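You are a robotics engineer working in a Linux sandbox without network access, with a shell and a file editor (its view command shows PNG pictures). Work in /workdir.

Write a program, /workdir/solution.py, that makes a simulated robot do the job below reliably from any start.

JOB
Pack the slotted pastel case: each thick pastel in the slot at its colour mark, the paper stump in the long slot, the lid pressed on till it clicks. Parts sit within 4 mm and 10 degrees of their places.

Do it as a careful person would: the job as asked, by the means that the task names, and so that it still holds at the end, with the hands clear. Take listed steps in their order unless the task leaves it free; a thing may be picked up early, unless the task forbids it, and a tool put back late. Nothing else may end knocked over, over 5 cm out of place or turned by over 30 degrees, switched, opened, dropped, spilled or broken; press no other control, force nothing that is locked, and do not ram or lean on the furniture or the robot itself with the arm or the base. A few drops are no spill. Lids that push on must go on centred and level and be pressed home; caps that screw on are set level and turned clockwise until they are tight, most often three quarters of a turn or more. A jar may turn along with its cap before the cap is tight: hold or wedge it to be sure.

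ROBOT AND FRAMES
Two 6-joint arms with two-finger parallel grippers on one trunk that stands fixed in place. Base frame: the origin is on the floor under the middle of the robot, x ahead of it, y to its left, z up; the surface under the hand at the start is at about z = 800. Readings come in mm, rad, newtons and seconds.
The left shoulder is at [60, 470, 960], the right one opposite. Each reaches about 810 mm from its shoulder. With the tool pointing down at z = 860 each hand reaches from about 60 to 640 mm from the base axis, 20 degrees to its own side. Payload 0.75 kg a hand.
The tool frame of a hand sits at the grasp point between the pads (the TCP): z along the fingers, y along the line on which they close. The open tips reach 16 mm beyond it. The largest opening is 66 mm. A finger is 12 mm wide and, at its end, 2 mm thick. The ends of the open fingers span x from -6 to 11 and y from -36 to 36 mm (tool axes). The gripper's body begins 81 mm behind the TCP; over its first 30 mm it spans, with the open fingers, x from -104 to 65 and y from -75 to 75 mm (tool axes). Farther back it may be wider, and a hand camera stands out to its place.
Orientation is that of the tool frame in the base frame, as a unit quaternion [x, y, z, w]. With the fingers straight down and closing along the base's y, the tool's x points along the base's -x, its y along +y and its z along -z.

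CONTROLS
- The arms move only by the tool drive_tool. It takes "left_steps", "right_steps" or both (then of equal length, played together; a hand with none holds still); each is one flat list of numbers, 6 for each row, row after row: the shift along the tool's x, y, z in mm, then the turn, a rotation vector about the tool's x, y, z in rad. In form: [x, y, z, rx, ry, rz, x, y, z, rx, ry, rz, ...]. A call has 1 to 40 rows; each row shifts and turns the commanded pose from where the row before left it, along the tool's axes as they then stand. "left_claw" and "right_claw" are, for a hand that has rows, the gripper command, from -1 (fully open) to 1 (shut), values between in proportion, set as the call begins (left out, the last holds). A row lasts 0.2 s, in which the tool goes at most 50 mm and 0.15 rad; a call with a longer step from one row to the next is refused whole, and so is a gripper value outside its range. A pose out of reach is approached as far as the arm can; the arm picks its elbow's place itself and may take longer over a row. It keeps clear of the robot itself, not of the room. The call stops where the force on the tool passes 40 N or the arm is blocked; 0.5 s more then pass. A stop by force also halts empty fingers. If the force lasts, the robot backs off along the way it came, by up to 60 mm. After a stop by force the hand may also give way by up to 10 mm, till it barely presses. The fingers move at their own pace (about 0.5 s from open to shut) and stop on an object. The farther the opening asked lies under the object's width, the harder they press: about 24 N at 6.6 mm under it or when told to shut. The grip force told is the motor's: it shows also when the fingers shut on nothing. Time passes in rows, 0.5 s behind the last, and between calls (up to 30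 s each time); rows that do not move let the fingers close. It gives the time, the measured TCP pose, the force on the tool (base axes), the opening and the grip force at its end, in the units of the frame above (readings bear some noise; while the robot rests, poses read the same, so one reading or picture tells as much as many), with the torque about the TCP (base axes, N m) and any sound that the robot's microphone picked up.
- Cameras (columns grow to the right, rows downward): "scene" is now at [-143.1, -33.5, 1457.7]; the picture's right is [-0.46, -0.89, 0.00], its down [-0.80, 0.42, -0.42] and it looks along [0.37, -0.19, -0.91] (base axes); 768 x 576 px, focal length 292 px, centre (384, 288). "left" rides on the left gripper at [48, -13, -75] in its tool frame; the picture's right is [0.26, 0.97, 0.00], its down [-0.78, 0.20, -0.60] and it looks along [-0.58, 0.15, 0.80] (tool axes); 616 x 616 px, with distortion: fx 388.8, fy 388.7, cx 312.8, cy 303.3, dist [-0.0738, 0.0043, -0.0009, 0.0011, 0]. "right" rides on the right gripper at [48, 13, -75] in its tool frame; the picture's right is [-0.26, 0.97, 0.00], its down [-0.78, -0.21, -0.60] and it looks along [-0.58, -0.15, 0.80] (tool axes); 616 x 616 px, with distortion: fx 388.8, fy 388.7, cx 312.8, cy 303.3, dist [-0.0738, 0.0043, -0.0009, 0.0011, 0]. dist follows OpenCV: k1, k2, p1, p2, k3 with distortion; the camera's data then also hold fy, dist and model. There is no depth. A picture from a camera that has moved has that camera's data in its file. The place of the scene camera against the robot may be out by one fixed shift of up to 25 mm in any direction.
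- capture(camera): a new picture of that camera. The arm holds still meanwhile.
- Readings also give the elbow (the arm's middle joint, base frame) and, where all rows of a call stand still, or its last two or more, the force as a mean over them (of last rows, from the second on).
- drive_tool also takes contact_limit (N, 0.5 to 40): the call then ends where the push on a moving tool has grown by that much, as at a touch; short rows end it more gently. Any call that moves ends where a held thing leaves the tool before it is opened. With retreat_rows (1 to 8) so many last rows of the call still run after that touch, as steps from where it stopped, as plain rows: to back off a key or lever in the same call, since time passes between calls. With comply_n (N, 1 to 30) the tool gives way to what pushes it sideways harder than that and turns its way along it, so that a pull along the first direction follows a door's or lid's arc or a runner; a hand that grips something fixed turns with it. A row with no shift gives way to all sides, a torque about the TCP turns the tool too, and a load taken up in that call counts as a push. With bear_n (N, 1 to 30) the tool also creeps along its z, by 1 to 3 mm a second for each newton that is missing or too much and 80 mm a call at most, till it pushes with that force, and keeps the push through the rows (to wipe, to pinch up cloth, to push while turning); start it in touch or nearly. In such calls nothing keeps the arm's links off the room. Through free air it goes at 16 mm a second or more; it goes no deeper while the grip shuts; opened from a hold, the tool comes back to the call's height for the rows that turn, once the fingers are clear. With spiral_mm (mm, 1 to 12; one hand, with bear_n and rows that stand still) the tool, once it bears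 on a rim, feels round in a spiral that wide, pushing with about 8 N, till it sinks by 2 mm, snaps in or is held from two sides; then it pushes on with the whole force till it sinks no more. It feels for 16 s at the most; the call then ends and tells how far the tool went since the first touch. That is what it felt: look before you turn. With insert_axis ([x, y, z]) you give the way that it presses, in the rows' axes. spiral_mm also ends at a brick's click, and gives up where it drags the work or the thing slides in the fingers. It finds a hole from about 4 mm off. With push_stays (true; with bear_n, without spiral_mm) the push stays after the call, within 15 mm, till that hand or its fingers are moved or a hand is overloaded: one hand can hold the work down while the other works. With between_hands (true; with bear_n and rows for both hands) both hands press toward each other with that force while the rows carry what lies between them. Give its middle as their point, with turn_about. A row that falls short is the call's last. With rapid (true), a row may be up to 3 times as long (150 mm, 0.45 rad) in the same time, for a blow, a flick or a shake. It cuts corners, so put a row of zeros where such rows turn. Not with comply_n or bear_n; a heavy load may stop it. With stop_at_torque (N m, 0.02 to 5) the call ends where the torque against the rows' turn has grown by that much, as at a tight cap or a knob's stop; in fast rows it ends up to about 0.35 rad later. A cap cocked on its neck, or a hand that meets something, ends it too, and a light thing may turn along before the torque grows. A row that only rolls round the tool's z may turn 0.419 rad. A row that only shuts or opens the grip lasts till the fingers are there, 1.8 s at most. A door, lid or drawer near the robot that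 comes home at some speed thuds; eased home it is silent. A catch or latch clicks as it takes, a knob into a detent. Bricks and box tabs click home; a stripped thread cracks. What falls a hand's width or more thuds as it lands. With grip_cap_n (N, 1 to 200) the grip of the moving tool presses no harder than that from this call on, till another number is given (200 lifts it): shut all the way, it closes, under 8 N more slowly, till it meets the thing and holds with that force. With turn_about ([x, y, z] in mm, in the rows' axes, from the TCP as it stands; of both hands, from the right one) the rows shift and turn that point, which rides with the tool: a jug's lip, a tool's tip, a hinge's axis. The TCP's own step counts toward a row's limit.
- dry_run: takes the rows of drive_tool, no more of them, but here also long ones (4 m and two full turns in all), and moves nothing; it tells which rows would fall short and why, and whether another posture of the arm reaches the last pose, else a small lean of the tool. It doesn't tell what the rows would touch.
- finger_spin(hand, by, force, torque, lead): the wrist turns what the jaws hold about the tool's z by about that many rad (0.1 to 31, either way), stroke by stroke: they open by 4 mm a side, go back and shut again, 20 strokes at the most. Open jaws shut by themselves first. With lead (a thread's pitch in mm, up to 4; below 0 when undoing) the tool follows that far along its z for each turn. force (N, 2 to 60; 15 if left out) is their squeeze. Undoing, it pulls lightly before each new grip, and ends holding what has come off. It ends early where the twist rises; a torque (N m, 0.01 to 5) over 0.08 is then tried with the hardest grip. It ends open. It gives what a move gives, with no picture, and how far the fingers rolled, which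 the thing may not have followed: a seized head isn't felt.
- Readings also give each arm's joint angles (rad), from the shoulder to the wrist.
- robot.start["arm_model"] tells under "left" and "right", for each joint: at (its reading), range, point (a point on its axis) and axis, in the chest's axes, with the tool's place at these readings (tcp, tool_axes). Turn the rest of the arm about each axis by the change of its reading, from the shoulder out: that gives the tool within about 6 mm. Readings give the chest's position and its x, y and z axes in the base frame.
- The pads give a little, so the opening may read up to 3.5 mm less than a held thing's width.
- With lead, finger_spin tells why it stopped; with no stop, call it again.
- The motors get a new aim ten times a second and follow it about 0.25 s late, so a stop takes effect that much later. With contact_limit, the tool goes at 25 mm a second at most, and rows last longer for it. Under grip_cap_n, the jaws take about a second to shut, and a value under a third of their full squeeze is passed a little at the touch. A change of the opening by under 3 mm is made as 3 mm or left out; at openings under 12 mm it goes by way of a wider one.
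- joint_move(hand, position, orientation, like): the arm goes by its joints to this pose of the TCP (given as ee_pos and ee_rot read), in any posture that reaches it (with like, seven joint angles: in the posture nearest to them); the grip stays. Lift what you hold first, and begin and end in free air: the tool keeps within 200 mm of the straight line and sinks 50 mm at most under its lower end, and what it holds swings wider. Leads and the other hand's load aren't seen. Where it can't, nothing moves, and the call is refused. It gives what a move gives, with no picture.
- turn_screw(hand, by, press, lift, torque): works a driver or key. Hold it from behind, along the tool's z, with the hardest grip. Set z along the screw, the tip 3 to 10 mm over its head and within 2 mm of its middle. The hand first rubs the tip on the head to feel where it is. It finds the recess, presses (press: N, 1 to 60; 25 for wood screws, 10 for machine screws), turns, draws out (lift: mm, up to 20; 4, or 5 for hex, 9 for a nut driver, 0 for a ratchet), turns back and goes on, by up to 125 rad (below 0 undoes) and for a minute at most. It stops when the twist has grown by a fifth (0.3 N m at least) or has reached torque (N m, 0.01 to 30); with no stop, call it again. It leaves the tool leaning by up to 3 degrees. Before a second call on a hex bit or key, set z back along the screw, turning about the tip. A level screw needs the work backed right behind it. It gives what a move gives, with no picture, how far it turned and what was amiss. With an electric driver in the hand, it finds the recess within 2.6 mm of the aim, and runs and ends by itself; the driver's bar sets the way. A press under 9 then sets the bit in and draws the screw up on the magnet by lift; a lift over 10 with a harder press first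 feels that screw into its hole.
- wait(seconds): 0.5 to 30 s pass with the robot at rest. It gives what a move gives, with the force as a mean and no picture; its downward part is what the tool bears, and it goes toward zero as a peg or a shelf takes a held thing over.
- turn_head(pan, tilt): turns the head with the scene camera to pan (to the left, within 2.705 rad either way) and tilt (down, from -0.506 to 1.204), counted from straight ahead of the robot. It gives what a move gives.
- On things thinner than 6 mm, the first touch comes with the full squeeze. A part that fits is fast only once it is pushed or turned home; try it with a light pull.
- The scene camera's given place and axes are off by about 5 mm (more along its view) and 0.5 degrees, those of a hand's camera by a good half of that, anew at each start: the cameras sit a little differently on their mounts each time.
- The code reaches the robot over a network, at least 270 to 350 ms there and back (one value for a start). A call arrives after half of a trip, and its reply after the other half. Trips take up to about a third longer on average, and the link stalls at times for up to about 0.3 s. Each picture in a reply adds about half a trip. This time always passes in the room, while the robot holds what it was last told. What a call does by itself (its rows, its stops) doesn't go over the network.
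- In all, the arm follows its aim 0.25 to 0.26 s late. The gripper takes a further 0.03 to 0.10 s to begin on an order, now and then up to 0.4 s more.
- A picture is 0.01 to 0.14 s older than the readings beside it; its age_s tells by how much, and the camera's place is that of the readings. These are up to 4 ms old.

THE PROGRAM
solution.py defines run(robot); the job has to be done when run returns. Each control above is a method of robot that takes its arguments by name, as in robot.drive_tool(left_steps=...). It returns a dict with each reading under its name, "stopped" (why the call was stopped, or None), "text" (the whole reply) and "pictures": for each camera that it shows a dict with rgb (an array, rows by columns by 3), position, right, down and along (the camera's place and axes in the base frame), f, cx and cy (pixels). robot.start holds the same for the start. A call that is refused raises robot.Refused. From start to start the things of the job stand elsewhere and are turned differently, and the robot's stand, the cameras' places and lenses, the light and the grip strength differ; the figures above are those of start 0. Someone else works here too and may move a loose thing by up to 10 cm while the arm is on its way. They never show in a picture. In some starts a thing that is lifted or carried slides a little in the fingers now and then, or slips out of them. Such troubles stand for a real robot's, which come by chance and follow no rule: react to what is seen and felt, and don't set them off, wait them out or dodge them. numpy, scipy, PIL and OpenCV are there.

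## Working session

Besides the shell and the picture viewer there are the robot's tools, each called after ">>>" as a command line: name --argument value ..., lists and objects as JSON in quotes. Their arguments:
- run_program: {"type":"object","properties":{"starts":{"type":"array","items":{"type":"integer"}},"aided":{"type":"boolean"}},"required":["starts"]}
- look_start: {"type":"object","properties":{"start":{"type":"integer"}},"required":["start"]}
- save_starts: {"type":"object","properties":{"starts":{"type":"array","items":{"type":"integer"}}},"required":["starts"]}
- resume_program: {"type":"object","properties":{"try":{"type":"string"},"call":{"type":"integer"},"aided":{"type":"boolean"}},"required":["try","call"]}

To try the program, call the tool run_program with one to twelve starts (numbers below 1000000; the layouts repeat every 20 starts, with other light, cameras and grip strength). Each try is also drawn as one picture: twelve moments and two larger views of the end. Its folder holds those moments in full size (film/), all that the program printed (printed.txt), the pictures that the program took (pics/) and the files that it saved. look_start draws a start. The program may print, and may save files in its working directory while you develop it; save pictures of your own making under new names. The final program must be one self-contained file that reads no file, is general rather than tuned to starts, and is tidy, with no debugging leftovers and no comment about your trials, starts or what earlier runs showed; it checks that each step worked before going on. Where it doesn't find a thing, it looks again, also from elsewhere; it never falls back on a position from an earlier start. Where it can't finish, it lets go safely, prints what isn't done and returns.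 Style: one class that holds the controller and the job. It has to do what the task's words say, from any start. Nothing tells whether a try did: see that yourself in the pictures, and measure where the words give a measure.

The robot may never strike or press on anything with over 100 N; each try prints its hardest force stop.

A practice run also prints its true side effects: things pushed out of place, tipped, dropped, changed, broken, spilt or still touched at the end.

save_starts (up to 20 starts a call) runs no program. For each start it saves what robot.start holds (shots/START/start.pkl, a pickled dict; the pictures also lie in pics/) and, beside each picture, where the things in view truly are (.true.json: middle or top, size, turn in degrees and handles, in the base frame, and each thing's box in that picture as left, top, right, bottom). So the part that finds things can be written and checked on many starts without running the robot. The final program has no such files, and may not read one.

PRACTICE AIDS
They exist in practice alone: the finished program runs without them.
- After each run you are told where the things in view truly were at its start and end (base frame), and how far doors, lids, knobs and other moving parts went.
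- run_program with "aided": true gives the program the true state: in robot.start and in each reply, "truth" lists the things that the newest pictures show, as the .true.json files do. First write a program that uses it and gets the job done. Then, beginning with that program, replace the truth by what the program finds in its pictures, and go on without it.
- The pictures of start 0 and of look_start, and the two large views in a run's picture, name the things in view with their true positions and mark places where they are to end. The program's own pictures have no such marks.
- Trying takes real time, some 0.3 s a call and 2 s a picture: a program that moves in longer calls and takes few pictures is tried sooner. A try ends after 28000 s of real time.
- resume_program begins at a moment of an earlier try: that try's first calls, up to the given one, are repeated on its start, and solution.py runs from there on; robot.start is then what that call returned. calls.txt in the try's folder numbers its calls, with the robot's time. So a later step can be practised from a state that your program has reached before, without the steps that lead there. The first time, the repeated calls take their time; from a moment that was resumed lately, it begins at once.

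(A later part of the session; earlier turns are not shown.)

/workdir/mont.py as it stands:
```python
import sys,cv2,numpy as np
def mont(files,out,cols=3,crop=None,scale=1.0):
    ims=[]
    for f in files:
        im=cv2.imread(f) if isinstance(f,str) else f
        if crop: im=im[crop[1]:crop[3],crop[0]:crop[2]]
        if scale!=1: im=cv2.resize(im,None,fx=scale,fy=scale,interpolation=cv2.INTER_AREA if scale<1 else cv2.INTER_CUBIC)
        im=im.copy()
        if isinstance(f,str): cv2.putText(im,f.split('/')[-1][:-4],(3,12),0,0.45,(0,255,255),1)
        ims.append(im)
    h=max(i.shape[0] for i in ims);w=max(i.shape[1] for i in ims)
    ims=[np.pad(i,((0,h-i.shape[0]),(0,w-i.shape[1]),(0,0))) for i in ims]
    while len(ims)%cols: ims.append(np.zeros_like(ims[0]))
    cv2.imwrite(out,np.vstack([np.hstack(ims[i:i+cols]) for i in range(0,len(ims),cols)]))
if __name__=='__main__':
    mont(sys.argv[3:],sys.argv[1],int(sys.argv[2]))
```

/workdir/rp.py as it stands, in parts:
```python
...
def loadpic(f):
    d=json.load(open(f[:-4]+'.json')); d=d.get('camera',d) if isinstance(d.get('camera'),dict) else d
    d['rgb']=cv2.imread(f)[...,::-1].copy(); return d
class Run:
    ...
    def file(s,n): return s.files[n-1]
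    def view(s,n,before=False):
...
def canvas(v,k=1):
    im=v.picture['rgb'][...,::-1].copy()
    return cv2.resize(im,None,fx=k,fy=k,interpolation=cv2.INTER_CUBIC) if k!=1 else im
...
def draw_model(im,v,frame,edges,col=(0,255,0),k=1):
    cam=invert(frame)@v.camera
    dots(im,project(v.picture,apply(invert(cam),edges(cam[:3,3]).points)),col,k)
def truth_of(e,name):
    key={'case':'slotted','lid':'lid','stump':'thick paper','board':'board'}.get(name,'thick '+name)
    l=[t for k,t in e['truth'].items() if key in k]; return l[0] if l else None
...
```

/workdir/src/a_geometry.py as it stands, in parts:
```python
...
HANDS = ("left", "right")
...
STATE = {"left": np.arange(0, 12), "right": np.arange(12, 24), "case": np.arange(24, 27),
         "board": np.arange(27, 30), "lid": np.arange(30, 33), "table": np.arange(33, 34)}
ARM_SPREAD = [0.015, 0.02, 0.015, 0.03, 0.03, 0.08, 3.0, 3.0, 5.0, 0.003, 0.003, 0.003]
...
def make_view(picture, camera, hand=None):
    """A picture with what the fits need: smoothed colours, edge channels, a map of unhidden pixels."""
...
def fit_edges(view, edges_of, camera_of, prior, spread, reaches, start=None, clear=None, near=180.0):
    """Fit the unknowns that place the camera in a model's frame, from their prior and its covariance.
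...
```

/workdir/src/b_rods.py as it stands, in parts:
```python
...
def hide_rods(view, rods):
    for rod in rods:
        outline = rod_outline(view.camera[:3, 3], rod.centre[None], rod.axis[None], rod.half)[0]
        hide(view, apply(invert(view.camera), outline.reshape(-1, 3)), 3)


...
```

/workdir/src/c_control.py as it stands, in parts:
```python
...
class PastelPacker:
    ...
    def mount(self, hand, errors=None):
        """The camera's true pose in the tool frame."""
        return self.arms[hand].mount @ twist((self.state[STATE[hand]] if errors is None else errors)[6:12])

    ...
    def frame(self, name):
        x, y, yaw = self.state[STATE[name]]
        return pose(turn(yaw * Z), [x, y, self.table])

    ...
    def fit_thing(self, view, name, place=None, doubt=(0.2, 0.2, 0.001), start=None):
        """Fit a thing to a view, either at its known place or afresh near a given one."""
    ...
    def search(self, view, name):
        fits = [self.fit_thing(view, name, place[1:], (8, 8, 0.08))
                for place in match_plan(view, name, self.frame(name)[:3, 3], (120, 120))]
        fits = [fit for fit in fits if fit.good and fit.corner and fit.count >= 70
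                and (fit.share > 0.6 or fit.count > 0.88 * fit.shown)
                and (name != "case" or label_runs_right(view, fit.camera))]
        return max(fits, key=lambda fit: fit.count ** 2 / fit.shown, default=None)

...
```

View /tmp/m.png

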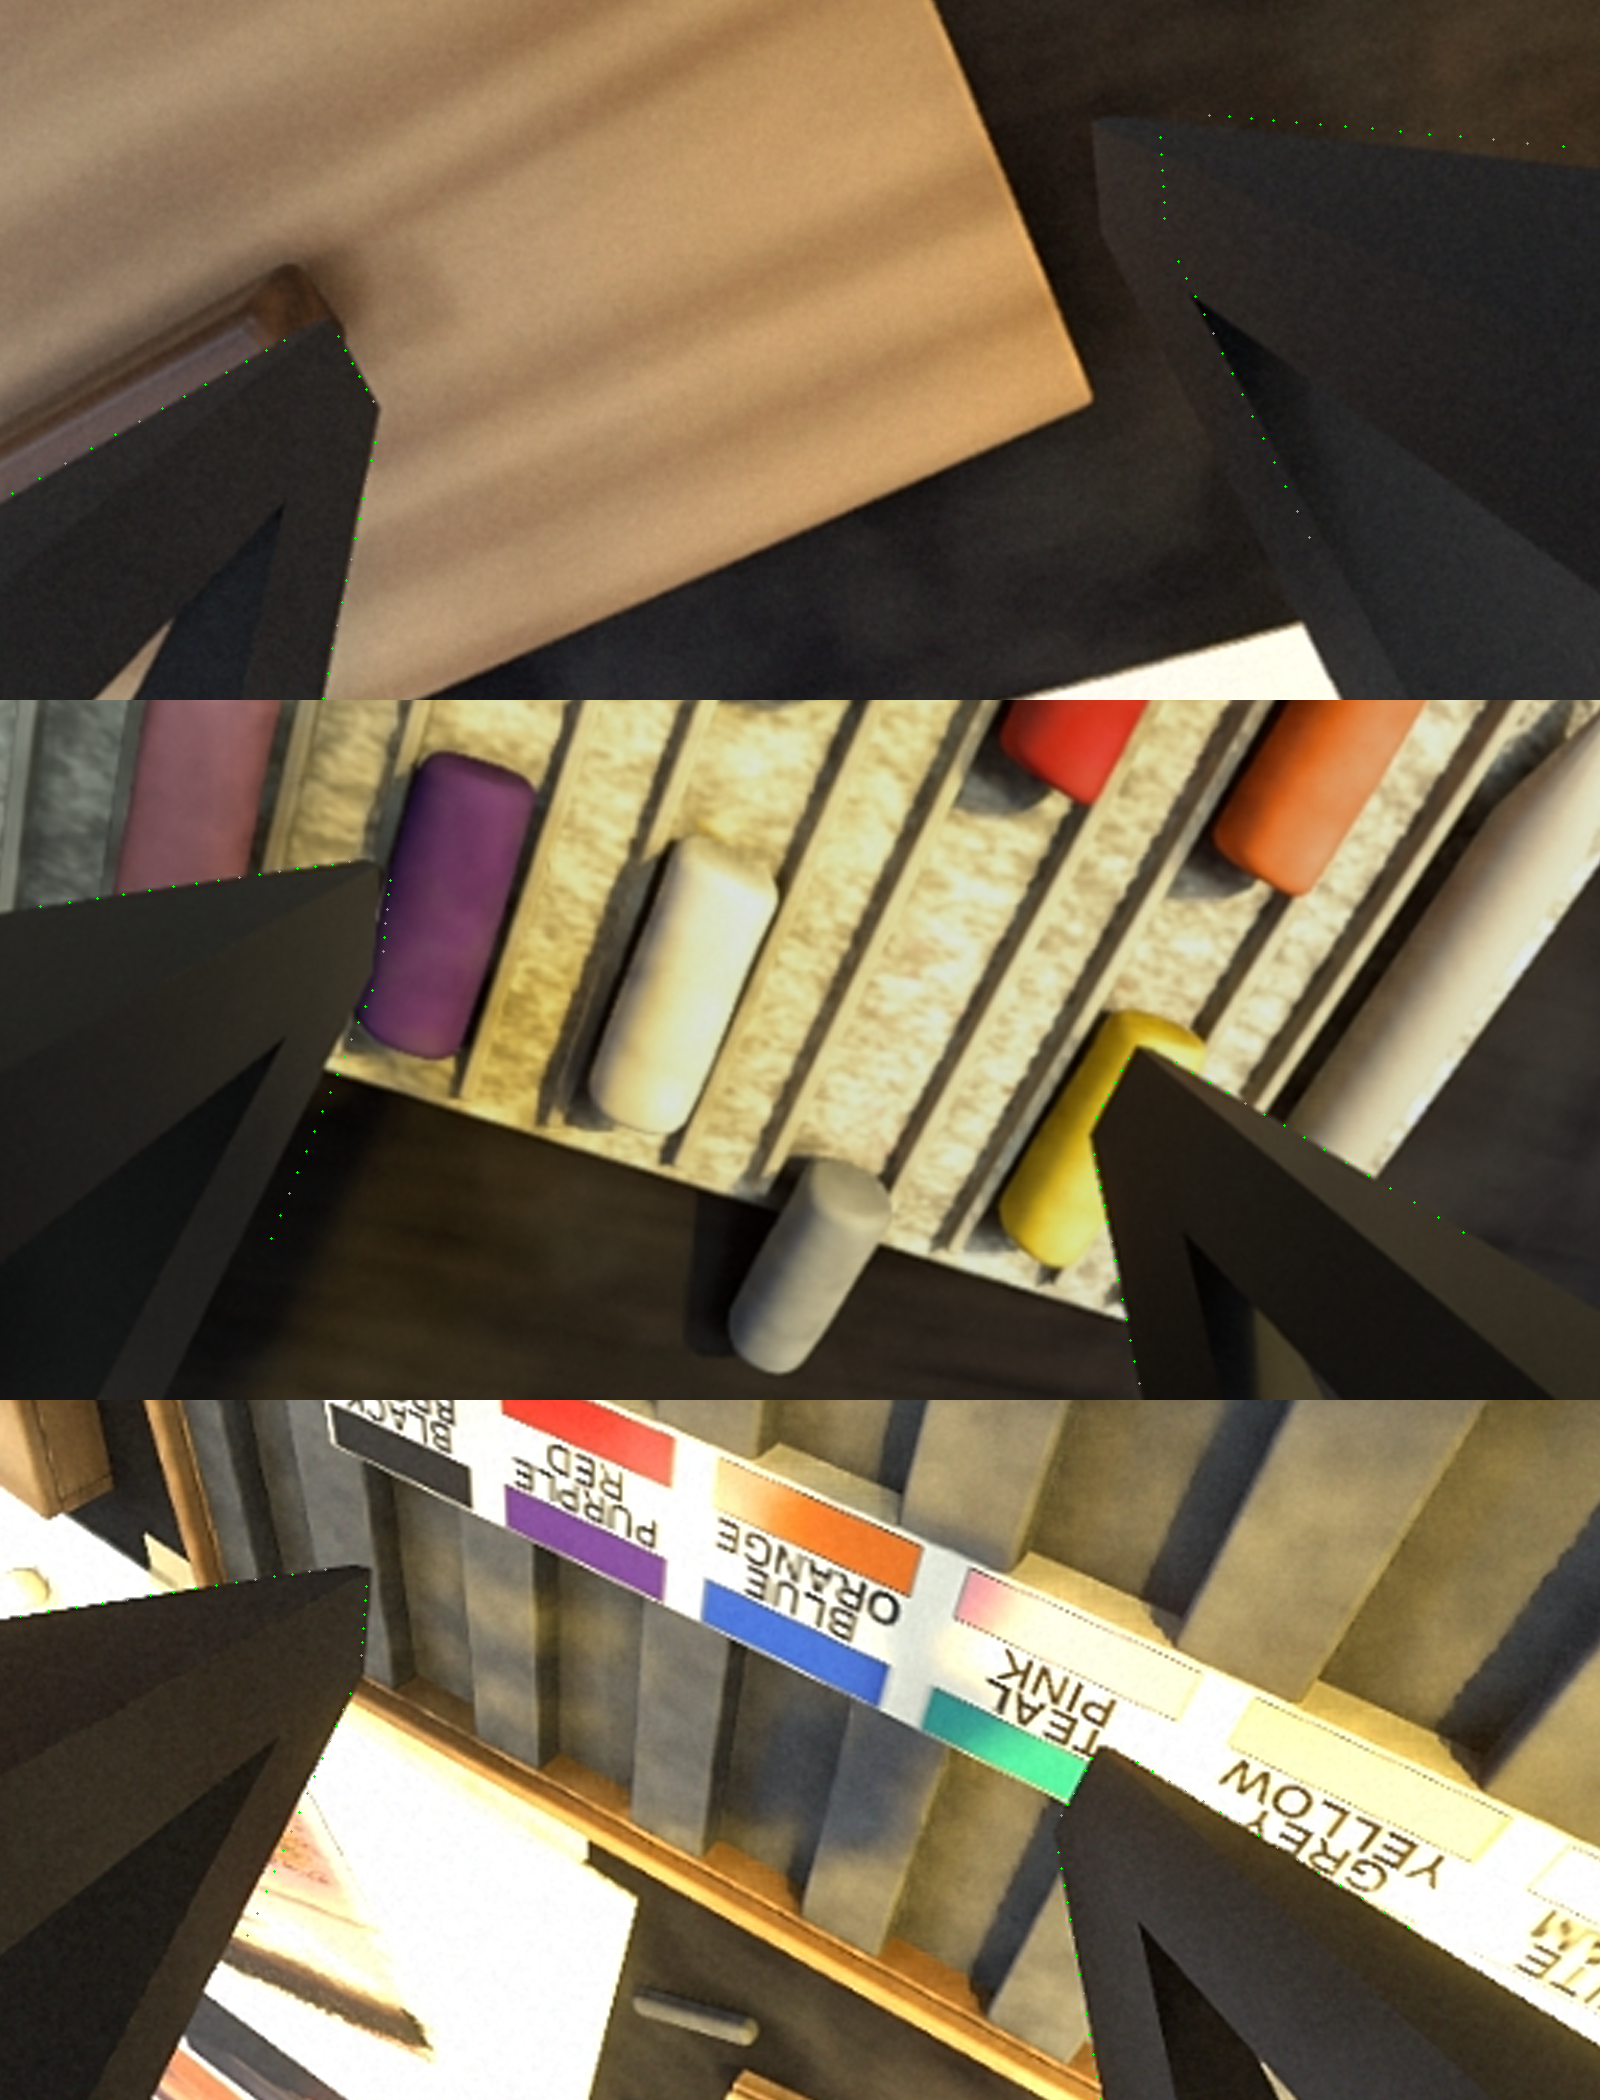

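```bash
cd /workdir && cat > t72.py <<'E'
from rp import *
import sys
cv2.setNumThreads(1)
np.set_printoptions(precision=1,sign=' ')
def fit(p,h,pic):
    v=make_view(pic,None,h); prior=np.zeros(12); spread=np.diag(np.square(ARM_SPREAD))
    starts = [prior + np.r_[np.zeros(6), shift, np.zeros(3)] for shift in product((-4, 0, 4), (-4, 0, 4), (-8, 0, 8))]
    fits=[fit_edges(v,finger_edges,lambda value:p.mount(h,value),prior,spread,(14,8,4,2),s,np.ones_like(v.clear),0) for s in starts]
    f=max(fits,key=lambda f:f.count); return f
for name in sorted(os.listdir('runs')):
    if name[:3] not in('011','012','013'): continue
    r=Run(name)
    if max(r.e)<100: continue
    line=name[9:]
    for h in HANDS:
        es=[e for e in r.log if e['hand']==h and e['opening']>65][:6]; pics=[loadpic(r.file(e['n'])) for e in es]; st=np.array([q['rgb'] for q in pics],np.float32)
        a,b,c=(fit(r.p,h,dict(pics[0],rgb=x)) for x in(st[0],st.max(0),st.mean(0))); end=r.log[-1]['state'][STATE[h]][6:9]
        line+=f' | {a.count} {b.count} {c.count} {a.value[6:9]-end} {b.value[6:9]-end} {c.value[6:9]-end}'
    print(line,flush=True)
E
OMP_NUM_THREADS=1 timeout 560 python3 t72.py
```

```text
102 | 56 63 62 [ 0.5 -0.3  0.6] [ 0.3 -0.2  0.3] [ 0.4 -0.3  0.6] | 52 62 60 [ 0.1 -0.2 -0.1] [ 0.1 -0.2 -0. ] [ 0.1 -0.2  0. ]
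104 | 55 61 61 [ 0.   0.2 -0. ] [ 0.7 -0.4  1.7] [ 0.7 -0.2  1.7] | 58 62 60 [-0.1 -0.  -0.1] [-0.1 -0.  -0.1] [-0.1 -0.  -0.1]
105 | 48 56 60 [-0.  -0.3  0.6] [-0.2 -0.3  0.4] [-0.3 -0.2  0.2] | 58 63 60 [-0.1 -0.2 -0.1] [-0.4 -0.4  0.5] [-0.1 -0.2 -0.1]
106 | 50 63 60 [-0.2 -0.4  0.6] [-0.1 -0.5  1. ] [-0.2 -0.5  0.6] | 57 62 59 [ 0.2  0.1 -0.1] [ 0.2  0.1 -0. ] [ 0.2  0.   0.1]
111 | 54 61 61 [ 0.1 -0.3 -0.2] [ 0.2 -0.3 -0.1] [ 0.1 -0.3 -0.2] | 31 62 62 [-0.2 -0.   0.2] [-0.3 -0.   0.4] [-0.3  0.   0.4]
112 | 54 61 62 [-0.7 -0.3  0.3] [-0.6 -0.4  0.6] [-0.7 -0.3  0.2] | 59 62 60 [-0.5  0.1  0. ] [-0.7  0.   0.2] [-0.5  0.1  0. ]
114 | 54 61 61 [-0.3 -0.2 -0.1] [ 0.  -0.4  0.9] [ 0.1 -0.4  1.1] | 34 62 60 [-0.5 -0.2  0.4] [-0.3 -0.1 -0.3] [-0.3 -0.1 -0.3]
117 | 51 62 61 [-0.   0.1 -0.1] [ 0.6 -0.4  1.8] [ 0.5 -0.3  1.5] | 55 61 60 [ 0.1  0.1  0.1] [-0.1  0.   0.4] [-0.1  0.   0.4]
120 | 43 58 58 [ 0.2  0.3  0.5] [ 0.3  0.2  0.8] [ 0.4  0.1  0.9] | 51 62 62 [ 0.5 -0.2 -0. ] [ 0.3 -0.2  0.1] [ 0.3 -0.3  0.2]
124 | 53 61 61 [-0.4 -0.1 -0.8] [ 0.1 -0.5  0.7] [ 0.2 -0.5  0.9] | 52 61 57 [-0.  -0.4 -0.3] [-0.  -0.3 -0.4] [-0.  -0.4 -0.4]
125 | 49 65 61 [-0.2  0.1  0.3] [-0.4  0.2 -0.2] [-0.3  0.2 -0.1] | 53 62 60 [ 0.3  0.1 -0.1] [ 0.2  0.  -0.1] [ 0.3  0.  -0. ]
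134 | 56 59 58 [-0.1 -0.4  0.2] [-0.  -0.5  0.6] [-0.  -0.5  0.6] | 36 63 56 [-0.2 -0.4  0.2] [-0.2 -0.3 -0.1] [-0.1 -0.3 -0.1]
137 | 45 62 60 [-0.  -0.2  0.3] [-0.  -0.3  0.3] [ 0.  -0.3  0.5] | 53 62 58 [ 0.4 -0.5 -0.1] [ 0.2 -0.6  0.4] [ 0.3 -0.6  0.4]
141 | 60 61 61 [-0.1 -0.3  0.6] [-0.1 -0.3  0.6] [-0.1 -0.3  0.7] | 39 60 57 [-2.4 -1.6  5.4] [ 0.1  0.1 -2.7] [-0.2 -0.3 -1.6]
148 | 59 62 63 [-0.1 -0.5  0.1] [ 0.  -0.6  0.3] [ 0.  -0.6  0.4] | 56 62 58 [-0.5  0.3 -0. ] [-0.5  0.3  0. ] [-0.5  0.3  0. ]
149 | 56 62 62 [ 0.2  0.1 -0.1] [ 0.2  0.1  0. ] [ 0.2  0.  -0. ] | 37 62 59 [-0.4  0.1  0.2] [-0.4  0.1 -0.1] [-0.4  0.1  0.1]
150 | 55 63 62 [-0.1 -0.7  0.3] [-0.  -0.9  0.6] [-0.  -0.9  0.6] | 55 62 61 [-0.7  0.2  0.1] [-0.9  0.2  0.3] [-0.8  0.2  0.1]
153 | 57 63 62 [ 0.2 -0.5  0.6] [ 0.4 -0.6  0.9] [ 0.4 -0.6  0.9] | 60 62 59 [-0.1 -0.2 -0.1] [-0.2 -0.2 -0.1] [-0.2 -0.2 -0. ]
155 | 55 58 59 [ 0.2 -0.   0.3] [ 0.4 -0.3  1.1] [ 0.2 -0.1  0.5] | 52 64 57 [-0.2 -0.2  0.1] [-0.3 -0.2  0.2] [-0.3 -0.2  0.1]
156 | 59 62 62 [ 0.6 -0.6  1.2] [ 0.6 -0.6  1.1] [ 0.6 -0.6  1.1] | 44 61 59 [ 0.6 -0.1  0.1] [ 0.6 -0.1  0.1] [ 0.4 -0.2  0.5]
158 | 54 63 62 [ 0.2 -0.1  0.2] [ 0.3 -0.1  0.5] [ 0.3 -0.2  0.6] | 61 61 62 [ 0.  -0.1  0.1] [-0.  -0.   0.1] [-0.1 -0.2  0.5]
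159 | 57 62 60 [ 0.2  0.   0.2] [ 0.3 -0.   0.5] [ 0.2  0.   0.3] | 62 61 61 [-0.2 -0.2  0.5] [ 0.1  0.1 -0.2] [ 0.1  0.  -0.1]
```

```bash
cd /workdir && cat > t73.py <<'E'
from rp import *
import sys
for name in sys.argv[1:]:
    r=Run(name)
    for a,b in zip(r.log,r.log[1:]):
        for th in('board','case','lid'):
            d=(b['state'][STATE[th]]-a['state'][STATE[th]])*[1,1,57.3]
            if b['n']>20 and abs(d).max()>4 and b['tag']!=('locate',) and a['tag']!=('locate',):
                ta,tb=truth_of(a,th),truth_of(b,th)
                print(name[9:],b['n'],b['hand'][0],b['tag'][0] if b['tag'] else None,th,d,'true',None if not(ta and tb) else np.subtract(tb['centre'],ta['centre'])[:2])
E
python3 t73.py $(ls runs | grep -E "^01[123]") 2>&1 | head -70
```

```text
105 73 r aim board [-1.9  4.2 -0.2] true None
114 33 r pass case [-7.2 -1.7 -0.2] true None
114 35 r grip case [ 4.7 -1.6  0.1] true None
124 74 l seat case [0.  4.1 0.1] true [0. 0.]
132 23 r confirm lid [-46.2 -72.4  -0.1] true [0. 0.]
141 35 r confirm case [-4.3 -7.4 -0.5] true [0. 0.]
141 36 r grip case [ 4.4  0.2 -0.1] true [0. 0.]
141 38 r seat case [-5.9 -2.4  1.4] true [-6. -3.]
141 177 l examine board [ -3.9 -23.4   0. ] true [0. 0.]
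141 178 l examine board [ 8.5 56.3 -0. ] true [0. 0.]
141 200 l survey board [  0.8 -44.5  -0.1] true [0. 0.]
141 211 l examine board [-2.5 45.2  0.2] true [0. 0.]
141 288 r confirm case [-9.2  1.1 -5.2] true [-12.   1.]
141 303 l survey board [  0.9 -44.3  -0. ] true [0. 0.]
141 308 l examine board [-2.4 44.5  0.2] true [0. 0.]
141 319 l examine board [-0.8  7.2 -1.5] true [0. 0.]
141 391 l survey board [  0.5 -45.2  -0. ] true [0. 0.]
141 515 l survey board [  1.3 -45.2  -0.1] true [0. 0.]
141 517 l examine board [-1.6 45.3  0.1] true [0. 0.]
141 589 r aim case [-4.7  0.2 -0. ] true [0. 0.]
141 608 l survey board [  1.  -44.8  -0. ] true [0. 0.]
149 33 r pass board [-1.2  4.1  0.5] true [0. 0.]
149 76 r pass board [-0.9  4.8  0.7] true [0. 0.]
149 96 l aim board [ 0.1 -5.2 -0.1] true [0. 0.]
```

```bash
cd /workdir && python3 - <<'E'
from rp import *
r=Run('013_start141'); ims=[]
for n in (177,178,200):
    v=r.view(n); im=canvas(v); draw_model(im,v,r.p.frame('board'),board_edges,(0,0,255)); ims.append(im)
r=Run('013_start149')
for n in (76,96):
    v=r.view(n); im=canvas(v); draw_model(im,v,r.p.frame('board'),board_edges,(0,0,255)); ims.append(im)
r=Run('011_start114')
for n in (33,):
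    v=r.view(n); im=canvas(v); draw_model(im,v,r.p.frame('case'),case_edges,(0,255,0)); ims.append(im)
cv2.imwrite('/tmp/m.png',np.vstack([np.hstack(ims[:3]),np.hstack(ims[3:])]))
E
```

```text
(no output)
```

View /tmp/m.png

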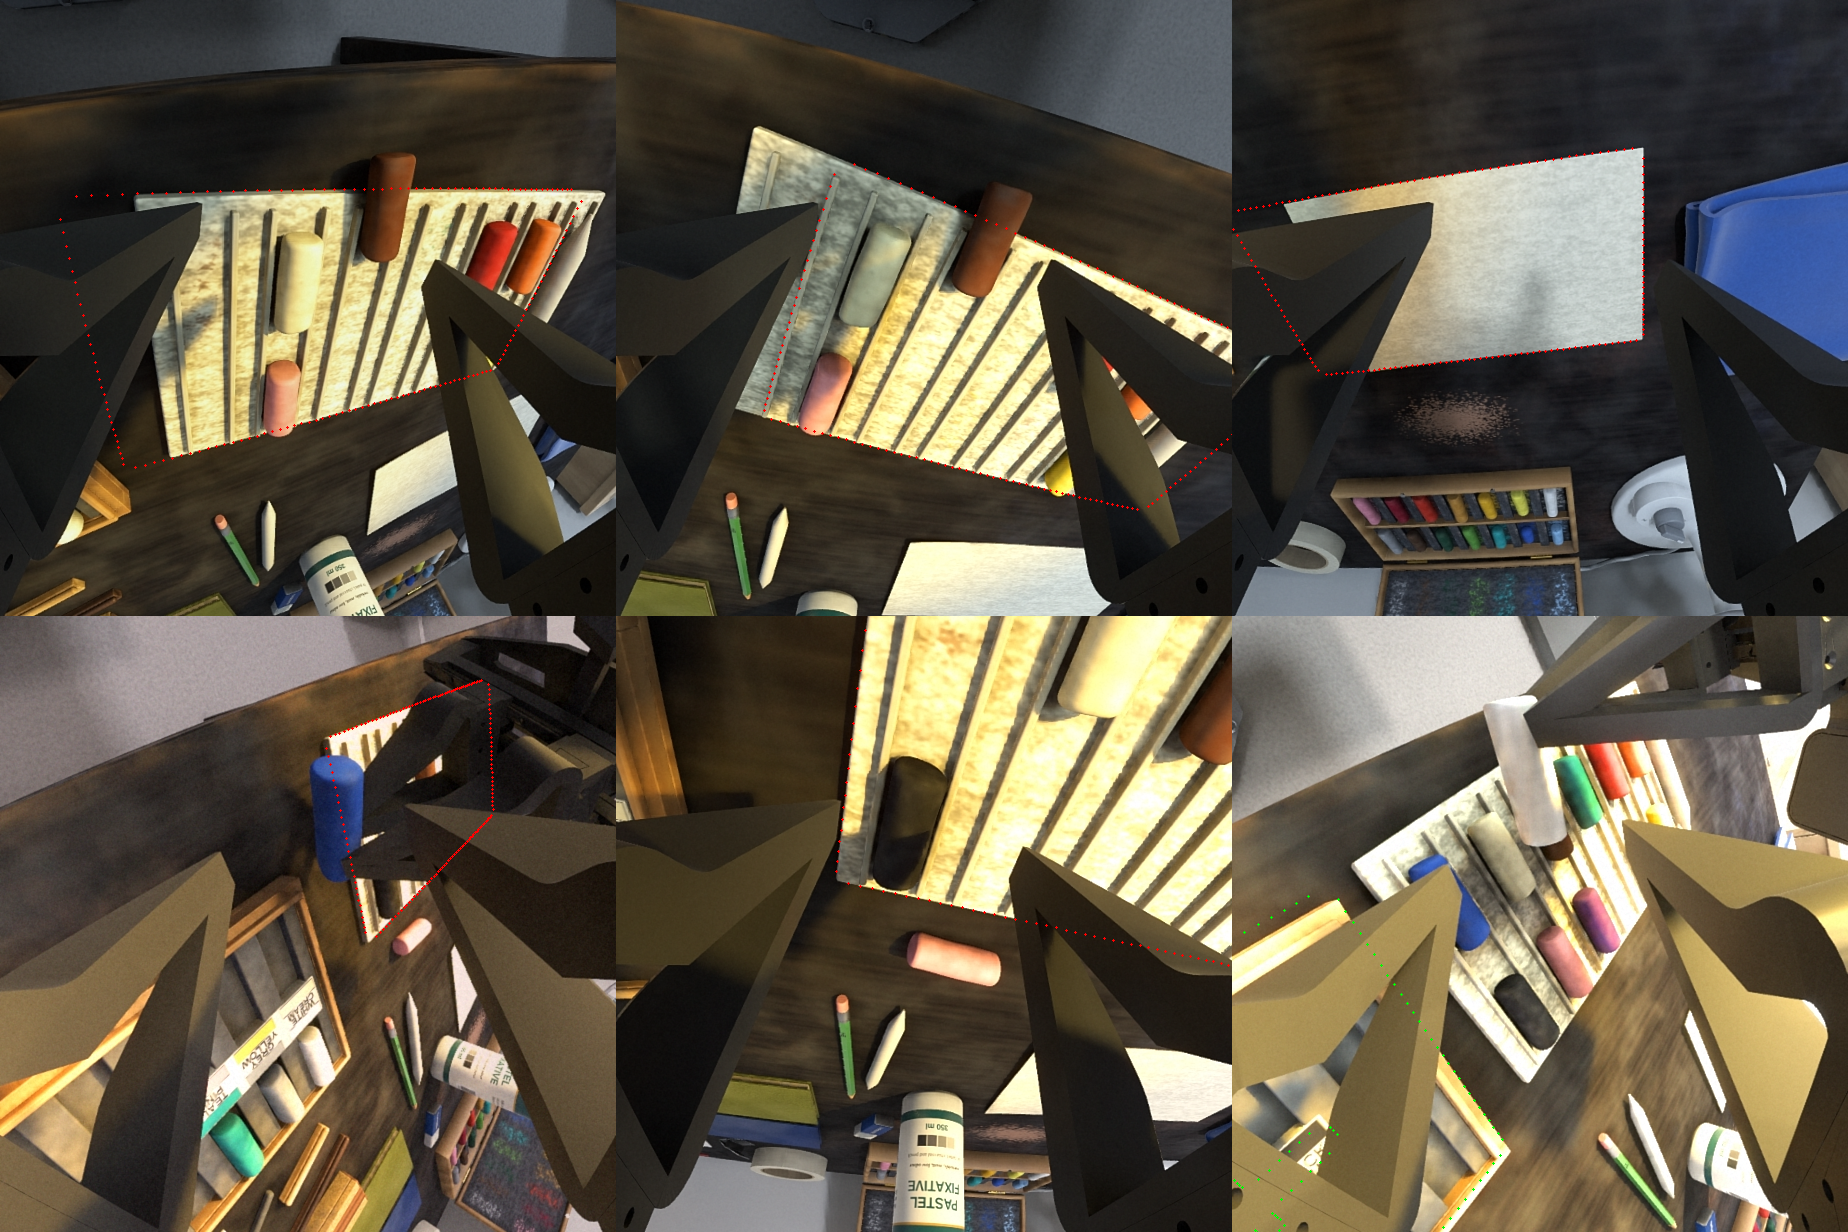

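```bash
cd /workdir && python3 - <<'E'
from rp import *
r=Run('013_start141'); last=None
for e in r.log:
    if 155<e['n']<215:
        s=e['state'][27:30]*[1,1,57.3]; t=truth_of(e,'board')
        if last is None or abs(s-last).max()>2: print(e['n'],e['hand'][0],e['tag'],e['fits'],s,t['centre'],t['yaw'])
        last=s
E
sed -n 41,52p runs/013_start141/events.txt | cut -c1-160
```

```text
156 r ('aim', 'black') ['case'] [406.6 178.4 -99.2] [407.0, 179.0, 805.0] -99.0
177 l ('examine',) ['board'] [402.8 154.7 -99.1] [407.0, 179.0, 805.0] -99.0
178 l ('examine',) ['board'] [411.2 211.  -99.1] [407.0, 179.0, 805.0] -99.0
181 l ('examine',) ['board'] [411.6 213.4 -99. ] [407.0, 179.0, 805.0] -99.0
192 l ('locate',) [] [598. 274. -66.] [289.0, 350.0, 937.0] -90.0
195 l ('survey',) ['board'] [651.7 315.4 -87.9] [289.0, 350.0, 937.0] -90.0
200 l ('survey',) ['board'] [652.6 271.1 -87.9] [289.0, 350.0, 937.0] -90.0
211 l ('examine',) ['board'] [652.5 315.8 -87.7] [289.0, 350.0, 937.0] -90.0
[157 t1015] aim black 6
[158 t1018] aim black 3
[158 t1030] fingers right 0 0.0
[158 t1030] recover 65.5 0.0
[173 t1111] examine black [262.4  55.3 804.3] 0.32 -> 0.18 -0.8 [18. 28. 12. 12.] [-110.    9.  -12.  -93.]
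[176 t1121] examine black [271.4  89.4 803.5] 0.25 -> 0.17 -1.0 [32. 18.  9. 10.] [-125.   14.   -7.  -97.]
[177 t1126] moved board [ -3.9 -23.4   0. ] 93 116
[178 t1129] moved board [ 8.5 56.3 -0. ] 84 98
[179 t1132] examine black [310.  119.4 801.2] 0.25 -> 0.2 -0.4 [11. 48.  9. 43.] [-140.   -4.  -24. -114.]
[181 t1140] moved board [0.3 2.6 0.1] 36 38
[182 t1143] examine black [450.7 148.1 805.7] 0.31 -> 0.31 1.2 [39. 39. 43. 17.] [-21.   3.  -1.  13.]
[182 t1143] stock 13 [('black', 0.34, 2.3)] 5
```

```bash
cd /workdir && cat > t74.py <<'E'
from rp import *
import sys, collections
cv2.setNumThreads(1)
C=collections.Counter()
for name in sys.argv[1:]:
    r=Run(name); p=r.p; line=[]
    for e in r.log:
        tag=e['tag'] and e['tag'][0]
        if e['n']>200: break
        if tag=='aim' or (tag in('locate','confirm') and e['hand']=='left'):
            v=r.view(e['n'],before=tag=='aim'); p.rods=[]; hide_rods(v,[SimpleNamespace(**x) for x in e['rods']])
            if tag=='aim':
                sup=[x.get('support') for x in e['rods'] if x['name']==e['tag'][1]][0]
                if not sup: continue
                f=p.fit_thing(v,sup); k='good' if f.good else 'few' if f.shown<25 else 'bad'
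                if k=='bad':
                    g=p.fit_thing(v,sup,doubt=(3,3,.025)); k='nudge' if g.good and g.count>min(.85*g.shown,70) else 'missing'; line.append(f"{e['n']}:{k}{f.count}/{f.shown}")
                C[k]+=1
            else:
                f=p.search(v,'board'); line.append(f"{tag[0]}{e['n']}:"+(f"s{f.sides} {f.count}/{f.shown} {f.share:.2f}" if f else 'none'))
    print(name[9:],' '.join(line),flush=True)
print(C)
E
export OMP_NUM_THREADS=1; (timeout 550 python3 t74.py $(ls runs | grep -E "^(011|012)") > /tmp/o1 2>&1 &) ; timeout 550 python3 t74.py $(ls runs | grep -E "^(013)"); sleep 30; cat /tmp/o1
```

```text
141 l13:s4 122/125 0.95 c18:s4 125/128 0.94 c47:s4 125/128 0.94 c74:s4 124/127 0.94 c133:s4 124/128 0.92 c164:s4 125/128 0.94 c190:none l192:none l193:none l194:s3 92/105 0.78
143 l16:s4 124/124 1.00
147 l13:s4 126/126 1.00
148 l13:s4 126/126 1.00 c18:s4 125/125 1.00 c144:s4 124/124 1.00
149 l13:s4 121/125 0.67 c18:s4 124/128 0.76 c41:s4 124/128 0.76 96:nudge13/31 c187:s4 127/127 1.00
150 l13:s4 122/122 1.00 c18:s4 125/125 1.00
153 l13:s4 131/131 1.00 c18:s4 128/128 1.00 c42:s4 129/129 1.00 c94:s4 129/129 1.00 c140:s4 125/128 0.81 c200:s4 128/128 1.00
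155 l13:s4 131/131 1.00 c18:s4 128/128 1.00
156 l13:s4 138/138 1.00 c18:s4 129/129 1.00
158 l13:s4 128/128 1.00 c18:s4 129/129 1.00
159 l13:s4 125/125 1.00 c18:s4 127/127 1.00
Counter({'good': 183, 'few': 34, 'nudge': 1})
102 l13:s4 128/130 0.95 c18:s4 129/129 1.00 c62:s4 129/129 1.00 c112:s4 129/129 1.00
104 l13:s4 123/127 0.90 c18:s4 120/124 0.90 c45:s4 124/128 0.90 c101:s4 127/127 1.00
105 l13:s4 129/129 1.00 c18:s4 129/129 1.00 73:nudge9/28 c80:s4 130/130 1.00 c106:s4 130/130 1.00 c132:s4 130/130 1.00 c158:s4 128/128 1.00
106 l13:s4 133/133 1.00 c18:s4 130/130 1.00 c49:s4 130/130 1.00 c112:s4 130/130 1.00
111 l14:s4 128/128 1.00 c19:s4 126/126 1.00
112 l13:s4 129/133 0.90 c18:s4 127/131 0.89 c93:s4 127/131 0.89 c118:s4 127/131 0.90 c143:s4 127/131 0.89 c168:s4 128/132 0.89
114 l14:s4 127/127 1.00 c19:s4 126/126 1.00
117 l13:s4 134/134 1.00 c18:s4 129/129 1.00
120 l13:s4 124/127 0.92 c18:s4 126/130 0.91
122 l13:s4 125/127 0.96
124 l13:s4 130/134 0.90 c18:s4 127/131 0.90
125 l13:s4 130/130 1.00 c18:s4 128/128 1.00
131 l13:s4 129/129 1.00
132 l13:s4 125/129 0.90
134 l13:s4 133/133 1.00 c18:s4 129/129 1.00
137 l13:s4 135/135 1.00 c18:s4 130/130 1.00
Counter({'good': 244, 'few': 43, 'nudge': 1})
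```

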